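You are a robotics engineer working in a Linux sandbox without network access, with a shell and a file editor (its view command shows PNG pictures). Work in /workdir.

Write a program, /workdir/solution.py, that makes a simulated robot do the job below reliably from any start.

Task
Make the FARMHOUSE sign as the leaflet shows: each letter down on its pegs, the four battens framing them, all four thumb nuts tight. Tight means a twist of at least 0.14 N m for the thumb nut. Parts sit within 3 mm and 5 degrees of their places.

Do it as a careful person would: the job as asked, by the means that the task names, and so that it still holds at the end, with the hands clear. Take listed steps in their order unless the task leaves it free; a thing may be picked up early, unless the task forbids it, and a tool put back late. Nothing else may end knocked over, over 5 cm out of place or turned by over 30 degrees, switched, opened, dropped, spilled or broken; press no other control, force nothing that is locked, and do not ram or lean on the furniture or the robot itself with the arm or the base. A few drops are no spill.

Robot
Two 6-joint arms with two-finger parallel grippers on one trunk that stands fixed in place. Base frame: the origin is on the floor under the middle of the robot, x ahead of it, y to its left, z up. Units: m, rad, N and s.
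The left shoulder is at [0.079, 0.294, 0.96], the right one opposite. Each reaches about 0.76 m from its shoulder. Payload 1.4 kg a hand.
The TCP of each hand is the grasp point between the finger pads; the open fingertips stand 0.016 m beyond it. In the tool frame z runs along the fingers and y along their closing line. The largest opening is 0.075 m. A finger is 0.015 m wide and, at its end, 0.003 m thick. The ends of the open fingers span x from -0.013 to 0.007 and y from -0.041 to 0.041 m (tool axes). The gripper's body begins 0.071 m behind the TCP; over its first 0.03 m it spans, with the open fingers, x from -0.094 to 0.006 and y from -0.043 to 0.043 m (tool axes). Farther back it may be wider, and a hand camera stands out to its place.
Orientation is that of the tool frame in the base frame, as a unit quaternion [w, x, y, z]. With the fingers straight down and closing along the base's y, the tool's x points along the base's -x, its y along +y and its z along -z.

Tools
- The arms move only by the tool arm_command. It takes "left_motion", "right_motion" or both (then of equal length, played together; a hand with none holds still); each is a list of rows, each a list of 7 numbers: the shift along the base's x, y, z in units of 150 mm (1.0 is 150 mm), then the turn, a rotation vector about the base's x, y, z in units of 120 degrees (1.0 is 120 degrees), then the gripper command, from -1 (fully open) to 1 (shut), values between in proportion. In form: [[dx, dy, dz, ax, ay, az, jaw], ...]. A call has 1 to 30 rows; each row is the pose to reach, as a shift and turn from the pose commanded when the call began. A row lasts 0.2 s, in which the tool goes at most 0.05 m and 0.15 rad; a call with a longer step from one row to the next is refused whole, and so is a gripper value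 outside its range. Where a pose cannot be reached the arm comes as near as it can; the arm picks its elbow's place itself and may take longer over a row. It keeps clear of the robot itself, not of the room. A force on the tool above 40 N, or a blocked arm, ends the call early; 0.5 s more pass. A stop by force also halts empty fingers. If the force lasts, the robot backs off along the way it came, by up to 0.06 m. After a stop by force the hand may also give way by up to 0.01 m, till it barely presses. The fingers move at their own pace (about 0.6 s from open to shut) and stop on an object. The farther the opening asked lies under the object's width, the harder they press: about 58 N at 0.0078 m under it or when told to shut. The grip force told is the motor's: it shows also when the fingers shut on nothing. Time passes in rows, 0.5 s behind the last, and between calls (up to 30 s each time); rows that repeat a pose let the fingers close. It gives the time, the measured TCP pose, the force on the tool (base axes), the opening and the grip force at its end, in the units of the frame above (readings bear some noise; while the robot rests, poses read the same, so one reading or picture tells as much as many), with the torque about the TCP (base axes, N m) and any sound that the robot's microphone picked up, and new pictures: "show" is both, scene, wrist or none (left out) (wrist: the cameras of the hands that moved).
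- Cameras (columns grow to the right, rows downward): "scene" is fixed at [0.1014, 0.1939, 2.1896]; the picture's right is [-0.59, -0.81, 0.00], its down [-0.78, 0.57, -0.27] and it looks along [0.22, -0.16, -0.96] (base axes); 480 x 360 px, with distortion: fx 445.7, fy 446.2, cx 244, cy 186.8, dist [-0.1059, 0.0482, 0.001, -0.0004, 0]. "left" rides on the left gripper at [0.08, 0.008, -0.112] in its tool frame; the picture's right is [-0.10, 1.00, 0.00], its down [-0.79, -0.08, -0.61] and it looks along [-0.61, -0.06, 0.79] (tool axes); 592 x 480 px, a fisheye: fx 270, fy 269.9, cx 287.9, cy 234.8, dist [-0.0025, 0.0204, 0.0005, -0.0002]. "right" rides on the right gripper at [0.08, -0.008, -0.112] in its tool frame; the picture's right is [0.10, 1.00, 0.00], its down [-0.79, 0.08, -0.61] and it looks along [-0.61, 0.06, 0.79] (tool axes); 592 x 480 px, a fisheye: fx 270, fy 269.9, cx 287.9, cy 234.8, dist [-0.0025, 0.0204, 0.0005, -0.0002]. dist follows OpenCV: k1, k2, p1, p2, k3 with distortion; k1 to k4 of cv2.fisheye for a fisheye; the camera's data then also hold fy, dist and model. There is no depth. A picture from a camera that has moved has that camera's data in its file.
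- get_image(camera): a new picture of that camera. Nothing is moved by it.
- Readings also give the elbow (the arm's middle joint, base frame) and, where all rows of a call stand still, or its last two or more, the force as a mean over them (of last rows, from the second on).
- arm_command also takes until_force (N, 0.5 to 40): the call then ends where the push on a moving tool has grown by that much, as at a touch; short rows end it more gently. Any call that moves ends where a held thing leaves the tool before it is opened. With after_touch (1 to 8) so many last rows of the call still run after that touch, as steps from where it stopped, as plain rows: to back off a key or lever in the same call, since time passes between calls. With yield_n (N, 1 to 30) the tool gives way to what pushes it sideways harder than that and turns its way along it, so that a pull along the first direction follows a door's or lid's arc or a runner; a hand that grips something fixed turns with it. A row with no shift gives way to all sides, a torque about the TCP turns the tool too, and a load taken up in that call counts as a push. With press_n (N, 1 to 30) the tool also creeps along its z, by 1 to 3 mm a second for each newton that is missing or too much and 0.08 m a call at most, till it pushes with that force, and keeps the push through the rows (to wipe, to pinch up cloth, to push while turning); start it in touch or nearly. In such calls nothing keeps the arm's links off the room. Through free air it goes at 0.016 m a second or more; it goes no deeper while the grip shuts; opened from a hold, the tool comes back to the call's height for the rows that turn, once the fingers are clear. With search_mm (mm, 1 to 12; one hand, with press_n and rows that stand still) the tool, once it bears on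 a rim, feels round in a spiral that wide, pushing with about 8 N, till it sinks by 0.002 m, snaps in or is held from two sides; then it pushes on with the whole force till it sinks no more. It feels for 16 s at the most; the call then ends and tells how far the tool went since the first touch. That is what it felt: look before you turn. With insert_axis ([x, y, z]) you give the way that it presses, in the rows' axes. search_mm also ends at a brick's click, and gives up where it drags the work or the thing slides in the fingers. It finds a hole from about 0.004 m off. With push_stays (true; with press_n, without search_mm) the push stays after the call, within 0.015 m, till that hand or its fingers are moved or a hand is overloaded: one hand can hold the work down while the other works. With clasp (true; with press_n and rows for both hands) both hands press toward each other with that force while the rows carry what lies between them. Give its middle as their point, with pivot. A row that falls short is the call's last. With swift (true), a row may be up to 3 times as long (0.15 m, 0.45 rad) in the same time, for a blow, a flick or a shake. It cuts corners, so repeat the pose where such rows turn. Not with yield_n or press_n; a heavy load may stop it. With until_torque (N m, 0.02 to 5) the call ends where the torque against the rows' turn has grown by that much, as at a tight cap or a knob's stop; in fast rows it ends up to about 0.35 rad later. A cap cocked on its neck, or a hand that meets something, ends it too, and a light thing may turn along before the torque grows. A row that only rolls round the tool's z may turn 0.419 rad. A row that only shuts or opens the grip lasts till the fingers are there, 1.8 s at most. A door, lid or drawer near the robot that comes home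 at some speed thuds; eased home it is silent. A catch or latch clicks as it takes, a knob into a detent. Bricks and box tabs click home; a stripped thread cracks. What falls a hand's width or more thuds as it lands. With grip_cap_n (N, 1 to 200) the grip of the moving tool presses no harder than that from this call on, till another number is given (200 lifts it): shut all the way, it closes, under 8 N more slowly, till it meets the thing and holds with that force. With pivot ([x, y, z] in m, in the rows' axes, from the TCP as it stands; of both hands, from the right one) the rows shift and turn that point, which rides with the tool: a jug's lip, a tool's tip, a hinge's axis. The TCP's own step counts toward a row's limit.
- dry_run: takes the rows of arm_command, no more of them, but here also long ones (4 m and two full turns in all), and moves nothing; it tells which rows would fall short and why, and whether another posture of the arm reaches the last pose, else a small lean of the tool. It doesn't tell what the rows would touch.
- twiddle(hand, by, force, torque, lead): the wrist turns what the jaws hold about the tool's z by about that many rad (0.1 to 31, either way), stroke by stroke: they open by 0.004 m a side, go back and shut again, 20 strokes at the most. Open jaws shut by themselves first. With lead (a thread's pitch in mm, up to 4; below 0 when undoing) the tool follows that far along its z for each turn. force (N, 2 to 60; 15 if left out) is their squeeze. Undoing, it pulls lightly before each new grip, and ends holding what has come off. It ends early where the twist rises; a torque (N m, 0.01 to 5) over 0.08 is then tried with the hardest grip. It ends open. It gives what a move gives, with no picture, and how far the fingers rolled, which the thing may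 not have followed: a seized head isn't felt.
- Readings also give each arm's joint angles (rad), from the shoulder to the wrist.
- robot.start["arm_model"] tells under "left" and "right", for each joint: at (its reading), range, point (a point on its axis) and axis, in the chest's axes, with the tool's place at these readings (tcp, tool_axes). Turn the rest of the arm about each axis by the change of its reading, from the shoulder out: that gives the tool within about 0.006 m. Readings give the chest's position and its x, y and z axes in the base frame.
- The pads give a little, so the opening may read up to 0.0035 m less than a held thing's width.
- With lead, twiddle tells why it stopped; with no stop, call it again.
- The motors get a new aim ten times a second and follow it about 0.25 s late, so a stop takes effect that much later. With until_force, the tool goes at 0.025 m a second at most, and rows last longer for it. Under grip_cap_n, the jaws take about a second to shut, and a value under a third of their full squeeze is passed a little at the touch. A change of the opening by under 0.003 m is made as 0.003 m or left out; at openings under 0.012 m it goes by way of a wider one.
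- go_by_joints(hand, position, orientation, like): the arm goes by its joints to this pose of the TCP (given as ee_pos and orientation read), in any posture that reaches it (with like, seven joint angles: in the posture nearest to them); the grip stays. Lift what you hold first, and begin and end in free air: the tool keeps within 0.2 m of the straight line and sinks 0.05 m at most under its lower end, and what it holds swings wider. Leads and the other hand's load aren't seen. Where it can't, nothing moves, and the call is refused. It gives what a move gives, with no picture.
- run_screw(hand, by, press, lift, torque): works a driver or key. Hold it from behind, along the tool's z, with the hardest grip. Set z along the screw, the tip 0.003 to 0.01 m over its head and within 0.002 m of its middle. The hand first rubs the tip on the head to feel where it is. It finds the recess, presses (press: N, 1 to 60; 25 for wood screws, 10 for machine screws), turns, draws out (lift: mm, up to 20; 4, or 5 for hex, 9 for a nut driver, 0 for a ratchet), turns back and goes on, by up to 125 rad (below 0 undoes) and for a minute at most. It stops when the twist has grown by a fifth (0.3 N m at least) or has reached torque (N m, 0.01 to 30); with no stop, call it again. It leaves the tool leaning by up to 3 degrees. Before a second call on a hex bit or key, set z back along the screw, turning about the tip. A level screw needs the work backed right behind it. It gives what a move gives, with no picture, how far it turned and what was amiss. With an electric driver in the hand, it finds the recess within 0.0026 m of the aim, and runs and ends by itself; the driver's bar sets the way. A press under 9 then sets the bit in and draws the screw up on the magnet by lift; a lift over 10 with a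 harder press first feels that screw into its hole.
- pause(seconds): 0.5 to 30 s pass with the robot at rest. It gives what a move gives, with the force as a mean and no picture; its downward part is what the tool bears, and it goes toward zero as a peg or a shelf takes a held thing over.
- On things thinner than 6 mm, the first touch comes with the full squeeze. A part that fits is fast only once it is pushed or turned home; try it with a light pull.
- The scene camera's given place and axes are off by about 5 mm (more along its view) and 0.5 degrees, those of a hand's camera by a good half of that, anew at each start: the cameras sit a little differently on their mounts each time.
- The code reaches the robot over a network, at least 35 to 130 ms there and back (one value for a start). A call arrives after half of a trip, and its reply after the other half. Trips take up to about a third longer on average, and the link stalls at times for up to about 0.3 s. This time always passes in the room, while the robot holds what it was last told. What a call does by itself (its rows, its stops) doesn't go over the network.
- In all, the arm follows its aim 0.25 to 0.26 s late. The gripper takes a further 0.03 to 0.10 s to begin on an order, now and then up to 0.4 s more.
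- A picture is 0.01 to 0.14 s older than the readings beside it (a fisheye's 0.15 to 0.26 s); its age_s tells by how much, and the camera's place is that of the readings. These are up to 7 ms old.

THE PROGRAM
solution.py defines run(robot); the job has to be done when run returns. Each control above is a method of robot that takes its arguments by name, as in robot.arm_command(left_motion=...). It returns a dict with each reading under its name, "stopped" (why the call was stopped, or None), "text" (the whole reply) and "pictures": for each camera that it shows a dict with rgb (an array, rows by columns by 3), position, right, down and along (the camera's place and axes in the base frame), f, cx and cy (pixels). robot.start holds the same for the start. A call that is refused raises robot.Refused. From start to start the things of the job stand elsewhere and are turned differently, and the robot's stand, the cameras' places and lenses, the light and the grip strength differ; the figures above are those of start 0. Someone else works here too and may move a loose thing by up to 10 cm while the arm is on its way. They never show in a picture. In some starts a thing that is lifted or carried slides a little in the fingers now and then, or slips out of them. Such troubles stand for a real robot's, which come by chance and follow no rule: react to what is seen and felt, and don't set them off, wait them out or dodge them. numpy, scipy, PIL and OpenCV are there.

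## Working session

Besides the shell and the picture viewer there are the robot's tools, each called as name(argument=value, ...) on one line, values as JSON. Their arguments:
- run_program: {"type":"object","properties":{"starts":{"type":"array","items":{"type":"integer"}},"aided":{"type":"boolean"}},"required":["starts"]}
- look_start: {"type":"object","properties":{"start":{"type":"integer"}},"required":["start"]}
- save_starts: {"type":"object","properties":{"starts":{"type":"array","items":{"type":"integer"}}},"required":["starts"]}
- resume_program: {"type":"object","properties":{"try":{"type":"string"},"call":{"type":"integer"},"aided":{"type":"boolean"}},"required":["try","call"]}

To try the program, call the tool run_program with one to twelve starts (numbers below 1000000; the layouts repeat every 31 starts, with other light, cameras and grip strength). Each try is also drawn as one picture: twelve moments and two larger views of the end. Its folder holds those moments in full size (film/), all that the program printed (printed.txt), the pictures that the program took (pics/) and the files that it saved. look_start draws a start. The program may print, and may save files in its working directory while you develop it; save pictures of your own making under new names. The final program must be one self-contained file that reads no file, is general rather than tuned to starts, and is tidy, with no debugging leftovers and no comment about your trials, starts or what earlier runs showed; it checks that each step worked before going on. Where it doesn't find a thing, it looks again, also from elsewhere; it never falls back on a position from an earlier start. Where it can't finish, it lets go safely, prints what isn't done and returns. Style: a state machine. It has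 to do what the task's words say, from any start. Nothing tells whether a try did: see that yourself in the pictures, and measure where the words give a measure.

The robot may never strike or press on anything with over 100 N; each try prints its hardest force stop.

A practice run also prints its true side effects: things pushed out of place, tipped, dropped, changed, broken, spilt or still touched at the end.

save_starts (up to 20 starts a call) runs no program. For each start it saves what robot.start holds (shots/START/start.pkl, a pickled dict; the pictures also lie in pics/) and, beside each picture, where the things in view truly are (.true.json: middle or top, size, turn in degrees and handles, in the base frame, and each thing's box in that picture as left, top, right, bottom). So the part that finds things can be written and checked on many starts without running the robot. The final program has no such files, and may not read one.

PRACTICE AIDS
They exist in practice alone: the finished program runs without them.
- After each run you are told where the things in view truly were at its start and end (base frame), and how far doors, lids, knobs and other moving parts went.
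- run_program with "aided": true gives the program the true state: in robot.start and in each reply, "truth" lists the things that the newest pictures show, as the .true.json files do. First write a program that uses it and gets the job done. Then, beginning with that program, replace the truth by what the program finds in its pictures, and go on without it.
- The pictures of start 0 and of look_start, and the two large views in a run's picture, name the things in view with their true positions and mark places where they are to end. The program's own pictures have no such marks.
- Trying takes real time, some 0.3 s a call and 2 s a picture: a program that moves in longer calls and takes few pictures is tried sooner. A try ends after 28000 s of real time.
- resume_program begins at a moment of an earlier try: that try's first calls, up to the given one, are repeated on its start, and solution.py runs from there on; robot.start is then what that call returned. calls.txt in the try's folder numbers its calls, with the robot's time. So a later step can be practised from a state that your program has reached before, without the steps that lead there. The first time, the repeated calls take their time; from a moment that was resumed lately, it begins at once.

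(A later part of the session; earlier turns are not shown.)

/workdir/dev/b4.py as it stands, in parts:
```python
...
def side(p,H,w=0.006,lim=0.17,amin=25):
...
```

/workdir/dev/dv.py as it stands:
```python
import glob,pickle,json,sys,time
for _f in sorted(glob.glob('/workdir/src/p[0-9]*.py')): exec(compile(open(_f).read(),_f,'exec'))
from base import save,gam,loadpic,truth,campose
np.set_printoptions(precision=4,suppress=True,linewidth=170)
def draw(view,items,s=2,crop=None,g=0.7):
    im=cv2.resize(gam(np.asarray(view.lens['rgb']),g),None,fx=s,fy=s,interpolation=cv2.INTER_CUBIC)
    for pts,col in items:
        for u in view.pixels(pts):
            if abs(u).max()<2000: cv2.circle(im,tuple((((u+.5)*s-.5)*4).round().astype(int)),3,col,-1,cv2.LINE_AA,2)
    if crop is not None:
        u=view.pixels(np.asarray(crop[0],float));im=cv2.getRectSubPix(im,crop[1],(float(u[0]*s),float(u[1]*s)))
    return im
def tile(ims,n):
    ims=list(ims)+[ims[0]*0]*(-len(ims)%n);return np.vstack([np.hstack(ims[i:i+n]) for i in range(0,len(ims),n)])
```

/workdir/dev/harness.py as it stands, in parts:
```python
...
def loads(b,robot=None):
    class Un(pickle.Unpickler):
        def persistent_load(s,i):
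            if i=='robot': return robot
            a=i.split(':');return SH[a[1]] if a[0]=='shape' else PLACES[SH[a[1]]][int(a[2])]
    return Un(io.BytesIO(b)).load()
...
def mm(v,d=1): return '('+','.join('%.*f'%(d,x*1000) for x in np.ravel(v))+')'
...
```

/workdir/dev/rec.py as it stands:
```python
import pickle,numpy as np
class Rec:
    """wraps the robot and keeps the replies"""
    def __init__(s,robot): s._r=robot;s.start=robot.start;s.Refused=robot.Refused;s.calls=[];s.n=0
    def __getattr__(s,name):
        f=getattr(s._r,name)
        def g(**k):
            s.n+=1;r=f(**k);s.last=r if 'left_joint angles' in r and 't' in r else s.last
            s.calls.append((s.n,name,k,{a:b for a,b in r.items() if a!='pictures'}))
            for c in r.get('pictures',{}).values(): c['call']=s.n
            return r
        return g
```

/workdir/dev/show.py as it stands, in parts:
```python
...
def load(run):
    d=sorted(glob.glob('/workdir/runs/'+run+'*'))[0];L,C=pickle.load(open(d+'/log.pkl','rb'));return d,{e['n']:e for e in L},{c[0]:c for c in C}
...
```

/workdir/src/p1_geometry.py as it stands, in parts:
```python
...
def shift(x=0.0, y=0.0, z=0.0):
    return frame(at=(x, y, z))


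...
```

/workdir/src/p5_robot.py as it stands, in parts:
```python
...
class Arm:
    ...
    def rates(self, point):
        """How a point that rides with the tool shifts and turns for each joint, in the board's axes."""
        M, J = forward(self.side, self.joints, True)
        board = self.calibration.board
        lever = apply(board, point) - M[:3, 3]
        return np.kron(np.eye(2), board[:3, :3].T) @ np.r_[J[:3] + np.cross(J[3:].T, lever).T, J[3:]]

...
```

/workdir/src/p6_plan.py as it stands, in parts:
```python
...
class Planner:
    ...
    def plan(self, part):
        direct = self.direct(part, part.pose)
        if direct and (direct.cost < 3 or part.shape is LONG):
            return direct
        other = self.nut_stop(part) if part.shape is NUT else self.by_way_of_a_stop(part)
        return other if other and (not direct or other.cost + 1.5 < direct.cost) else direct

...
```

```bash
cd /workdir; sed -n 60,192p src/p2_shapes.py; sed -n 280,343p src/p2_shapes.py; cat dev/pl1.py
```

```text
        self.grips = grips
        self.outline = np.array(loops[0], float) * MM
        self.radius = norm(self.outline, axis=1).max()
        self.corner = np.array(loops[0], float).min(0) - self.BORDER
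        columns, rows = (-2 * self.corner / self.GRID + 1).astype(int)
        inside = np.zeros((rows, columns), np.uint8)
        polygons = [np.int32((np.array(loop) - self.corner) / self.GRID * 16) for loop in loops]
        cv2.fillPoly(inside, polygons, 1, shift=4)
        gap = cv2.distanceTransform(1 - inside, cv2.DIST_L2, 5) - cv2.distanceTransform(inside, cv2.DIST_L2, 5)
        self.gaps = gap * self.GRID * MM
        self.rim = edges_along(at_height(loops[0], -height / 2), ANY, 6.0, 0.0)[:, :3]

    def gap(self, points):
        """The distance of points from the solid, below zero within it."""
        cell = (points[..., :2] / MM - self.corner) / self.GRID
        near = np.clip(cell, 0, np.array(self.gaps.shape[::-1]) - 1)
        index = np.rint(near).astype(int)
        level = self.gaps[index[..., 1], index[..., 0]] + norm(cell - near, axis=-1) * self.GRID * MM
        return np.maximum(level, np.abs(points[..., 2]) - self.height / 2)

    def edges(self, eye):
        """The edges that show from an eye in the part's frame."""
        raise NotImplementedError

    def close_edges(self, eye):
        """The edges for a close look at a part that is known to be there, whatever lies behind it."""
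        edges = self.edges(eye)
        return np.c_[edges[:, :6], np.full(len(edges), ANY)]


WORD = "FARMHOUSE"
HOLE = 6.0
LETTER_PITCH, LETTER_HEIGHT = 60.0, 16.0
BATTEN_WIDTH, BATTEN_HEIGHT = 20.0, 18.0
BOARD_LENGTH, BOARD_WIDTH, BOARD_HEIGHT = 600.0, 134.0, 10.0
STUD_X, STUD_Y = 290.0, 57.0
PEG_HEIGHT, PEG_RADIUS = 14.5 * MM, 2.4 * MM
STUD_HEIGHT, STUD_RADIUS = 28.0 * MM, 2.5 * MM
MAT_HEIGHT = 8.0 * MM
MAT_Z = -BOARD_HEIGHT * MM
TABLE_Z = MAT_Z - MAT_HEIGHT

HALF_S = [(22.2, 16.8), (19, 22.7), (14.8, 26.2), (10.2, 28.3), (5, 29), (-5, 29), (-10.6, 28.1), (-15.6, 25.7),
          (-19.6, 21.8), (-22.2, 16.8), (-23, 11.2), (-22.1, 5.6), (-19.5, 0.5), (-15.6, -3.2), (-10.5, -5.7),
          (-5, -6.3), (5.1, -6.2), (8.9, -7.4), (10.8, -11.4), (8.7, -15.3), (5.1, -16.3), (-5.1, -16.3),
          (-8.7, -15.3), (-10.9, -11.5)]
BOWL = arc(-5, -11, 18, 180, 270, 3) + arc(5, -11, 18, 270, 360, 3)
INNER_BOWL = arc(5, -11, 5, 360, 270, 2) + arc(-5, -11, 5, 270, 180, 2)
OUTLINES = {
    "F": [[(-21.5, -29), (-8.5, -29), (-8.5, -8), (14.5, -8), (14.5, 4), (-8.5, 4), (-8.5, 16), (21.5, 16),
           (21.5, 29), (-21.5, 29)]],
    "A": [[(-24, -29), (-10, -29), (-7.25, -18), (7.25, -18), (10, -29), (24, -29), (8, 29), (-8, 29)],
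          [(4.5, -7), (-4.5, -7), (0, 11)]],
    "R": [[(-23, -29), (-10, -29), (-10, -8), (-4, -8), (8, -29), (23, -29), (10.4, -7.1)]
          + arc(7, 6, 14, -60, 0, 2) + arc(7, 15, 14, 0, 90, 3) + [(-23, 29)],
          [(7, 4), (-10, 4), (-10, 17), (7, 17)]],
    "M": [[(-25, -29), (-12.5, -29), (-12.5, 5), (-4, -19), (4, -19), (12.5, 5), (12.5, -29), (25, -29),
           (25, 29), (10, 29), (0, 0), (-10, 29), (-25, 29)]],
    "H": [twice([(-23, -29), (-10, -29), (-10, -6), (10, -6), (10, -29), (23, -29)])],
    "O": [twice(BOWL), twice(INNER_BOWL)],
    "U": [BOWL + [(23, 29), (10, 29)] + INNER_BOWL + [(-10, 29), (-23, 29)]],
    "S": [twice(HALF_S)],
    "E": [[(-21.5, -29), (21.5, -29), (21.5, -16), (-8.5, -16), (-8.5, -6), (14.5, -6), (14.5, 6), (-8.5, 6),
           (-8.5, 16), (21.5, 16), (21.5, 29), (-21.5, 29)]],
}
LETTER_HOLES = {
    "F": [(-15, -21), (13.5, 22.5)], "A": [(-15, -21), (0, 21)], "R": [(11, -21), (-16.5, 21.5)],
    "M": [(-18.8, -21), (18, 22)], "H": [(-16.5, -21), (16.5, 21)], "O": [(0, -22.5), (0, 22.5)],
    "U": [(0, -22.5), (-16.5, 21)], "S": [(0, -22.5), (0, 22.5)], "E": [(13.5, -22.5), (13.5, 22.5)],
}
# A grip is: x and y of its middle, the direction in which the fingers close (degrees), its width.
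LETTER_GRIPS = {
    "F": [(-3.5, -2, 0, 36), (-15, 0, 90, 58)],
    "A": [(9, 0, 90, 58), (-9, 0, 90, 58)],
    "R": [(-1, 9, 0, 44), (-16, 0, 90, 58)],
    "M": [(0, 0, 0, 50), (-18.5, 0, 90, 58), (18.5, 0, 90, 58)],
    "H": [(0, 0, 0, 46), (-16.5, 0, 90, 58), (16.5, 0, 90, 58)],
    "O": [(0, 0, 0, 46), (0, 0, 90, 58)],
    "U": [(0, 0, 0, 46)],
    "S": [(0, 0, 90, 58), (0, 14, 0, 45), (0, -14, 0, 45)],
    "E": [(-3.5, 0, 0, 36), (-3, 0, 90, 58)],
}


class Letter(Shape):
    def __init__(self, name):
        super().__init__(name, "letter", OUTLINES[name], LETTER_HEIGHT, LETTER_HOLES[name], LETTER_GRIPS[name],
                         symmetric=name in "HOS")
        top = LETTER_HEIGHT / 2
        self.face = np.vstack([edges_along(at_height(loop, top), TIN, 2.0) for loop in self.loops])
        self.bores = np.vstack([hole_edges(x, y, top, TIN) for x, y in LETTER_HOLES[name]])
        self.size = len(self.face) + len(self.bores)

    def edges(self, eye):
        return np.vstack([self.face, self.bores])

    def close_edges(self, eye):
        channels = np.r_[np.full(len(self.face), ANY), np.full(len(self.bores), DIM)]
        return np.c_[self.edges(eye)[:, :6], channels]


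LETTERS = {name: Letter(name) for name in WORD}


def letter_place(name):
    """Where a letter belongs, in the board's frame: its top's middle, x along the word."""
    return shift((WORD.index(name) - 4) * LETTER_PITCH * MM, 0, LETTER_HEIGHT * MM / 2)


BOARD = Shape("board", "board", [box(BOARD_LENGTH, BOARD_WIDTH)], BOARD_HEIGHT, [], [])
PRINT = np.vstack([edges_along(at_height(np.array(loop) + letter_place(name)[:2, 3] / MM, 0), RED, 3.0, 1.5)
                   for name in WORD for loop in OUTLINES[name]])
BOARD_RIM = edges_along(at_height(BOARD.loops[0], 0), GREEN, 4.0, 3.0)
PEGS = np.vstack([apply(letter_place(name), at_height(LETTERS[name].holes, -LETTER_HEIGHT * MM / 2)) for name in WORD])
STUDS = np.array([[a * STUD_X, b * STUD_Y, 0] for a in (-1, 1) for b in (-1, 1)]) * MM
MAT = Shape("mat", "mat", [box(860, 340)], MAT_HEIGHT / MM, [], [])
MAT_PLACE = shift(0, 3 * MM, MAT_Z - MAT_HEIGHT / 2)
MAT_EDGE = MAT_PLACE[1, 3] + MAT.outline[:, 1].max()
PIN = Shape("pin", "pin", [arc(0, 0, 2.5, 0, 360, 8)[:-1]], 2 * PEG_HEIGHT / MM, [], [])
STUD = Shape("stud", "pin", [arc(0, 0, 5.5, 0, 360, 8)[:-1]], 2 * STUD_HEIGHT / MM, [], [])


def board_rim(eye):
    """The board's outline against the mat: its upper edge on the far sides, its lower on the near ones."""
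    rim = BOARD_RIM.copy()
    rim[(np.cross(rim[:, 3:6], UP) * (eye - rim[:, :3])).sum(1) > 0, 2] = MAT_Z
    return rim


def board_edges(eye):
    return np.vstack([PRINT, board_rim(eye)])




def floor_at(point):
    """The height of the board, the mat or the table under a point."""
    for solid, place, height in ((BOARD, np.eye(4), 0.0), (MAT, MAT_PLACE, MAT_Z)):
        if (np.abs(point[:2] - place[:2, 3]) < solid.outline.max(0) + 3 * MM).all():
            return height
    return TABLE_Z


def lying(shape, R, point, way=UP):
    """The pose, turned by R, in which a part touches its floor, on a line through a point."""
    def at(floor):
        return point + way * (floor - (shape.rim @ R[2]).min() - point[2]) / way[2]

    return frame(R, at(floor_at(at(MAT_Z))))


def resting(shape, pose, eye=None):
    """The pose in which a part lies squarely on its floor, if it nearly does; it keeps its line of sight."""
    centre, tilt = pose[:3, 3], tilt_of(pose)
    stable = NUT.TILTS[np.abs(NUT.TILTS - tilt).argmin()] if shape is NUT else 0.0
    R = turn(unit(np.cross(UP, pose[:3, 2])) * (stable - tilt)) @ pose[:3, :3]
    rest = lying(shape, R, centre, UP if eye is None else eye - centre)
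    return pose if abs(rest[2, 3] - centre[2]) > 13 * MM or (shape is not NUT and tilt > 4 * DEG) else rest


def post_edges(feet, radius, low, high, channel, eye):
    """The two sides of upright round posts, as they show from the eye."""
    rows = []
    for foot in feet:
        toward = unit((eye - foot) * [1, 1, 0])
        across = np.cross(UP, toward)
        for z in np.arange(low, high, 2 * MM):
            for sign in (1, -1):
                rows.append(np.r_[foot + sign * radius * across + z * UP, sign * UP, channel])
    return np.array(rows)


# One finger in the tool's frame, with the jaws shut: the outer edge on the camera's side, and the
# far edge of its pad.
FINGER_BACK = np.array([(6.5, 2.0, 15.6), (6.5, 2.9, 12), (6.5, 4.9, 0), (6.5, 7, -12), (6.5, 12.9, -26),
                        (6.5, 18.2, -38), (6.5, 24, -56)])
FINGER_PAD = np.array([(4.5, 0, 16), (-4.5, 0, 16), (-8.5, 0, 13), (-21.5, 0.4, -0.5), (-35.5, 1.3, -16),
                       (-52, 2.2, -34)])


def finger_edges(opening):
    rows = []
    for sign in (1, -1):
        for line, way in ((FINGER_BACK[:-1], -sign), (FINGER_PAD[:-1], sign)):
            line = (line + [0, opening / MM / 2, 0]) * [1, sign, 1]
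            rows.append(edges_along(line[::way], LIGHT, 1.5, 0.3, closed=False))
    return np.vstack(rows)


def nominal_mount(side):
    """The hand camera in the tool's frame."""
    s = 1 if side == "left" else -1
    u, _, v = np.linalg.svd(np.array([[-0.0985 * s, 0.995, 0], [-0.787, -0.078 * s, -0.612],
                                      [-0.609, -0.060 * s, 0.791]]).T)
    return frame(u @ v, (0.08, 0.008 * s, -0.1113))


from lay import *
def fake(st):
    B,T=layout(st);cal=Calibration();cal.state[:4]=[*B[:3,3],yaw_of(B)]
    arms=[Arm(s,cal,{s+'_joint angles':[0,0,0,1.57,1.57,1.57,0],s+'_opening':.075,s+'_moment':[0,0,0]}) for s in SIDES]
    tb=Table()
    for t in T:
        n=t['name'];sh=LETTERS[n[4].upper()] if 'letter' in n else SHORT if 'short' in n else LONG if 'long' in n else NUT if 'nut' in n else None
        if sh is None: continue
        M=inverse(B)@flat(*t['centre'],t['yaw']*DEG)
        if t['tilt']>3 and sh is not NUT:
            q=apply(inverse(MAT_PLACE),M[:3,3])[:2];o=np.abs(q)-MAT.outline.max(0);d=np.zeros(3);d[o.argmax()]=np.sign(q[o.argmax()])
            M[:3,:3]=turn(np.cross(UP,d)*t['tilt']*DEG)@M[:3,:3]
        ps=[p for p in tb.parts if p.shape is sh and p.pose is None]
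        if ps and not any(p.pose is not None and p.covers(sh,M) for p in tb.parts): ps[0].pose=M;ps[0].merit=100
    return tb,arms,Planner(tb,arms)
def desc(pl):
    return '%s%s:%s%.1f'%(pl.part.shape.name[0] if pl.part.shape.kind=='letter' else pl.part.shape.name[:2],'' if pl.place is not None else '*',''.join(a.side[0]+('p' if h.pressed else '') for a,h in pl.holds.items()),pl.cost)
if __name__=='__main__':
  for st in (map(int,sys.argv[1:]) if sys.argv[1:] else range(31)):
    tb,arms,P=fake(st);t0=time.time();o=[]
    for k in range(30):
        ps=[p for p in tb.open_parts() if p.pose is not None and p.shape is not NUT]
        if not ps:
            un=[p for p in tb.open_parts() if p.shape is not NUT]
            if not un: break
            for p in un: p.place=tb.free_places(p.shape)[0];p.pose=p.place;o.append('?'+p.shape.name[:2])
            continue
        ps.sort(key=lambda p:abs(PLACES[p.shape][0][0,3])+(p.pose[1,3] if p.shape is LONG else 0));pl=None
        for p in ps:
            pl=P.direct(p,p.pose)
            if pl and pl.cost<2.5: break
        else:
            pls=[x for x in(P.plan(p) for p in ps) if x];pl=min(pls,key=lambda x:x.cost,default=None)
        if pl is None: o.append('STUCK'+str([p.shape.name for p in ps]));break
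        o.append(desc(pl));pl.part.pose=pl.goal;pl.part.place=pl.place
    print(st,*o,'%.0fs'%(time.time()-t0),flush=True)
```

```bash
cd /workdir; cat dev/pl5.py | head -40; for s in 67 74 16 82; do echo == $s; awk '/^approach/{p=($5=="short")} p' runs/031_start$s/trace.txt | grep -E "^(insert|rub|seat|retry|release)|fit|move" | grep -B1 -A1 -E "^insert" | head -24; done
```

```text
from pl1 import *
for st in map(int,sys.argv[1:]):
    tb,arms,P=fake(st)
    for p in tb.parts:
        if p.shape.kind in('letter','short batten'): p.place=tb.free_places(p.shape)[0];p.pose=p.place
    ls=sorted([p for p in tb.parts if p.shape is LONG and p.pose is not None],key=lambda p:p.pose[1,3])
    for p in ls:
        t=time.time();pl=P.direct(p,p.pose);pull=P.pull_batten(p)
        print(st,np.round(p.pose[:3,3],3),round(yaw_of(p.pose)/DEG,1),pl and desc(pl),pull and {a.side:(np.round(t_[:3,3],3),np.round(w,3),round(np.arccos(-t_[2,2])/DEG)) for a,(t_,w) in pull.items()},'%.1fs'%(time.time()-t))
        p.place=tb.free_places(LONG)[-1];p.pose=p.place
== 67
    fit short batten 0.98/99 (1.1,1.1,31.3) (1.0,1.1,31.3) tilt0.4
insert 67 t126 rt224 
rub 68 t129 rt230 
--
    fit short batten 0.98/96 (0.6,1.7,29.7) (0.2,1.7,30.3) tilt1.4
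insert 94 t163 rt298 
rub 95 t165 rt303 
== 74
    fit short batten 0.98/103 (0.7,3.5,33.4) (0.9,3.5,32.7) tilt0.5
insert 69 t131 rt225 
rub 70 t133 rt231 
--
    fit short batten 0.97/102 (-1.1,2.5,32.0) (-0.8,2.5,32.5) tilt0.2
insert 82 t171 rt360 
rub 83 t173 rt366 
--
    fit short batten 1.00/105 (1.1,0.1,32.1) (0.8,0.1,32.0) tilt0.5
insert 95 t211 rt486 
rub 96 t213 rt492 
--
    fit short batten 1.00/105 (0.1,1.6,32.5) (-0.1,1.6,32.8) tilt0.3
insert 119 t242 rt564 
rub 120 t245 rt572 
== 16
    fit short batten 0.99/104 (1.1,1.5,31.4) (0.8,1.5,30.9) tilt0.4
insert 68 t126 rt216 
rub 69 t128 rt222 
--
    fit short batten 0.99/102 (0.1,1.9,33.3) (0.2,1.9,33.3) tilt0.6
insert 92 t157 rt286 
rub 93 t159 rt290 
== 82
    fit short batten 0.93/85 (0.2,1.6,31.7) (-0.0,1.6,32.2) tilt0.3
insert 72 t137 rt244 
rub 73 t139 rt251 
--
    fit short batten 0.92/82 (0.1,1.6,31.2) (0.5,1.6,31.3) tilt0.7
insert 87 t178 rt411 
rub 88 t181 rt416 
--
    fit short batten 0.91/83 (-0.2,1.6,31.3) (0.1,1.6,30.7) tilt0.3
insert 114 t217 rt495 
rub 115 t220 rt501 
```

```bash
cd /workdir/dev; cat > ld1.py <<'E'
from show import *
from harness import loads
import re
rows=[]
for run in sys.argv[2:]:
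  for d in sorted(glob.glob('/workdir/runs/%s_start*'%run)):
    try: CK=pickle.load(open(d+'/ck.pkl','rb'))
    except Exception: continue
    tr=[l.split() for l in open(d+'/trace.txt') if re.match(r'^[a-z_]+ \d+ t',l)]
    for i,l in enumerate(tr):
        if l[0]!='insert': continue
        n=int(l[1])
        if CK[n][2]!='insert': continue
        j=loads(CK[n][3]);part=j.plan.part
        if sys.argv[1] not in part.shape.kind or len(j.grasps)!=1: continue
        (arm,)=j.grasps;tips=shift(z=ENGAGE[part.shape.kind])@j.plan.goal
        holes=j.holes(part.pose);rates=arm.rates(holes.mean(0));slope=rates[:3,1]/rates[2,1];err=j.holes(tips)-holes;h=-err[:,2].mean();miss=-(err+slope*h)[:,:2]
        k=i+1
        while tr[k][0] in('rub',): k+=1
        calls=int(tr[k][1])-n
        rows.append((calls if tr[k][0]=='seat' else 99,d[-7:],n,arm.side[0],mm(miss[0]),mm(miss[1]),'h%.1f'%(h*1e3),'dz%.1f'%(np.diff(err[:,2])[0]*1e3),tr[k][0]))
for r in sorted(rows): print(*r)
E
python3 ld1.py short 031
```

```text
(no output)
```

```bash
cd /workdir/dev; ls ../runs | tail -14; grep -E "^insert" ../runs/031_start67/trace.txt | head -3; python3 - <<'E'
from show import *
from harness import loads
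CK=pickle.load(open('/workdir/runs/031_start67/ck.pkl','rb'))
print([(k,v[2]) for k,v in CK.items()][:40])
E
```

```text
030_start88
030_start89
031_start16
031_start32
031_start39
031_start65
031_start67
031_start71
031_start74
031_start75
031_start79
031_start82
031_start85
031_start89
insert 67 t126 rt224 
insert 94 t163 rt298 
insert 251 t378 rt904 
[(0, 'wake'), (6, 'calibrate'), (26, 'survey'), (47, 'vet'), (52, 'approach'), (58, 'grip'), (60, 'carry'), (62, 'align'), (67, 'at_tips'), (68, 'seat'), (69, 'release'), (72, 'check'), (73, 'vet'), (78, 'approach'), (85, 'grip'), (87, 'carry'), (89, 'align'), (94, 'at_tips'), (95, 'seat'), (96, 'release'), (99, 'check'), (100, 'vet'), (108, 'approach'), (118, 'grip'), (123, 'carry'), (125, 'put_back'), (128, 'let_go'), (134, 'seek'), (142, 'survey'), (153, 'vet'), (161, 'approach'), (170, 'grip'), (175, 'carry'), (177, 'put_back'), (180, 'let_go'), (186, 'seek'), (194, 'survey'), (205, 'vet'), (213, 'approach'), (222, 'grip')]
```

```bash
cd /workdir/dev; sed -i "s/if CK\[n\]\[2\]!='insert': continue/if CK[n][2] not in('insert','at_tips'): continue/; s/while tr\[k\]\[0\] in('rub',)/while tr[k][0] in('rub','at_tips','all_pinned')/" ld1.py; python3 ld1.py short 031 030
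```

```text
1 start16 68 r (0.8,0.1) (0.6,0.1) h3.2 dz0.5 seat
1 start16 92 l (-0.4,-0.4) (-0.3,-0.4) h5.3 dz0.0 seat
1 start32 72 r (0.7,0.7) (0.9,0.7) h3.9 dz0.2 seat
1 start32 98 l (-0.0,0.2) (0.2,0.2) h4.3 dz-0.4 seat
1 start39 71 r (0.1,-0.7) (0.2,-0.7) h4.9 dz-0.2 seat
1 start64 325 r (-0.3,0.1) (0.1,0.1) h4.3 dz-0.4 seat
1 start64 349 l (-0.9,-0.4) (-0.9,-0.4) h6.4 dz0.3 seat
1 start65 84 l (0.5,0.3) (0.5,0.3) h2.0 dz0.7 seat
1 start65 110 r (-0.7,-0.2) (-0.7,-0.2) h3.6 dz0.1 seat
1 start65 422 r (-0.7,0.4) (-0.9,0.4) h6.9 dz-1.8 seat
1 start65 454 l (0.1,-0.5) (-0.3,-0.5) h5.7 dz-1.8 seat
1 start67 67 r (1.2,-0.2) (1.0,-0.2) h3.3 dz-0.0 seat
1 start67 94 l (0.6,0.9) (0.2,0.9) h2.0 dz-0.7 seat
1 start67 363 r (0.8,-1.1) (0.7,-1.1) h4.0 dz0.3 seat
1 start67 388 l (0.2,0.9) (0.2,0.9) h5.7 dz0.4 seat
1 start71 75 l (-0.4,-0.2) (-0.6,-0.2) h2.2 dz0.6 seat
1 start71 106 r (0.1,0.1) (0.2,0.1) h1.7 dz1.2 seat
1 start71 122 r (-1.1,-0.3) (-1.1,-0.3) h4.1 dz1.5 seat
1 start71 136 r (-0.4,-0.5) (-0.7,-0.5) h4.9 dz-0.6 seat
1 start71 152 r (0.2,0.2) (0.1,0.2) h6.1 dz-0.7 seat
1 start71 428 r (0.8,1.3) (0.5,1.3) h3.8 dz-0.7 seat
1 start74 95 r (0.8,-1.8) (0.5,-1.8) h4.0 dz0.2 seat
1 start74 119 l (-0.4,-0.5) (-0.6,-0.5) h4.6 dz-0.3 seat
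1 start74 367 r (-0.7,0.3) (-0.8,0.3) h3.2 dz-0.2 seat
1 start75 69 r (0.7,0.6) (0.7,0.6) h3.8 dz-0.3 seat
1 start75 95 l (0.4,-0.6) (0.6,-0.6) h1.9 dz-0.3 seat
1 start75 390 r (0.9,-0.4) (0.9,-0.4) h3.6 dz0.6 seat
1 start75 414 l (-0.6,0.0) (-0.1,0.0) h3.3 dz0.9 seat
1 start76 358 r (-1.6,0.9) (-1.6,0.9) h2.9 dz-0.2 seat
1 start76 384 l (-0.2,0.2) (-0.7,0.2) h3.6 dz-0.5 seat
1 start79 140 l (-0.6,-0.2) (-0.7,-0.2) h3.0 dz0.1 seat
1 start79 548 l (0.2,0.8) (0.1,0.8) h5.0 dz-0.7 seat
1 start82 483 r (0.1,1.3) (-0.8,1.3) h2.5 dz-0.3 seat
1 start82 509 l (0.7,-0.5) (0.5,-0.5) h4.3 dz-0.2 seat
1 start85 89 l (-0.6,-0.5) (-0.3,-0.5) h5.9 dz-1.8 seat
1 start85 118 r (0.5,-0.5) (0.3,-0.5) h5.1 dz-0.5 seat
1 start85 134 r (-1.0,0.4) (-1.2,0.4) h4.4 dz-0.2 seat
1 start85 146 r (-0.1,-0.8) (0.5,-0.8) h4.8 dz-0.3 seat
1 start85 377 l (-0.6,-0.6) (0.1,-0.7) h2.2 dz4.4 seat
1 start85 404 r (-0.4,-0.5) (-0.2,-0.5) h4.2 dz0.4 seat
1 start88 381 r (-0.0,0.9) (0.4,0.9) h4.4 dz-0.6 seat
1 start88 409 l (-0.4,-1.2) (-0.9,-1.2) h4.6 dz0.3 seat
1 start89 65 r (-0.4,0.1) (0.0,0.1) h3.4 dz-1.0 seat
1 start89 91 l (-0.0,-0.7) (-0.9,-0.7) h3.5 dz-1.1 seat
2 start74 393 l (0.8,-0.7) (1.0,-0.7) h3.7 dz0.3 seat
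2 start79 523 r (-0.8,1.9) (-1.1,1.9) h3.9 dz-0.1 seat
2 start89 313 l (-0.3,0.6) (-0.7,0.6) h3.6 dz-0.6 seat
2 start89 338 r (-0.0,-0.9) (-0.6,-0.9) h1.8 dz0.7 seat
3 start71 394 l (0.1,-0.8) (0.5,-0.8) h1.7 dz0.3 seat
3 start82 87 r (-0.2,0.2) (0.2,0.2) h3.2 dz-0.1 seat
4 start82 114 l (-0.6,0.3) (-0.2,0.3) h3.0 dz0.6 seat
9 start79 106 r (-1.0,0.4) (-0.9,0.4) h2.8 dz0.3 seat
99 start65 413 r (1.0,-0.3) (1.0,-0.3) h3.7 dz0.2 retry
99 start71 372 l (0.0,-1.4) (0.4,-1.4) h2.1 dz1.0 retry
99 start71 381 l (-1.7,0.8) (-1.5,0.8) h3.4 dz-0.4 retry
99 start74 69 r (0.3,1.2) (0.6,1.2) h5.0 dz0.7 retry
99 start74 82 r (-1.4,0.6) (-1.1,0.6) h4.3 dz-0.5 retry
99 start74 360 r (1.1,0.1) (0.4,0.1) h3.7 dz0.2 retry
99 start76 351 r (0.6,0.2) (0.7,0.2) h4.6 dz0.0 retry
99 start79 91 r (-0.3,-0.3) (-0.5,-0.3) h1.7 dz0.4 retry
99 start79 402 r (0.7,0.1) (0.5,0.1) h1.9 dz0.6 retry
99 start79 413 r (-1.4,0.5) (-1.9,0.5) h4.7 dz-0.5 retry
99 start79 428 r (0.6,-0.5) (1.5,-0.6) h3.5 dz-0.2 retry
99 start79 443 r (-0.6,1.9) (-0.3,1.9) h4.0 dz0.8 retry
99 start79 450 r (-1.2,-1.0) (-1.0,-1.0) h1.5 dz0.9 retry
99 start79 461 r (1.4,-1.6) (1.2,-1.6) h3.3 dz1.2 retry
99 start79 470 r (0.1,2.1) (0.1,2.1) h3.6 dz-1.0 retry
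99 start79 479 r (-1.1,-0.3) (-1.5,-0.3) h4.8 dz-0.7 retry
99 start79 514 r (0.1,-0.4) (-1.0,-0.4) h6.2 dz0.4 retry
99 start82 72 r (-0.2,-0.1) (-0.3,-0.1) h3.9 dz-0.5 retry
```

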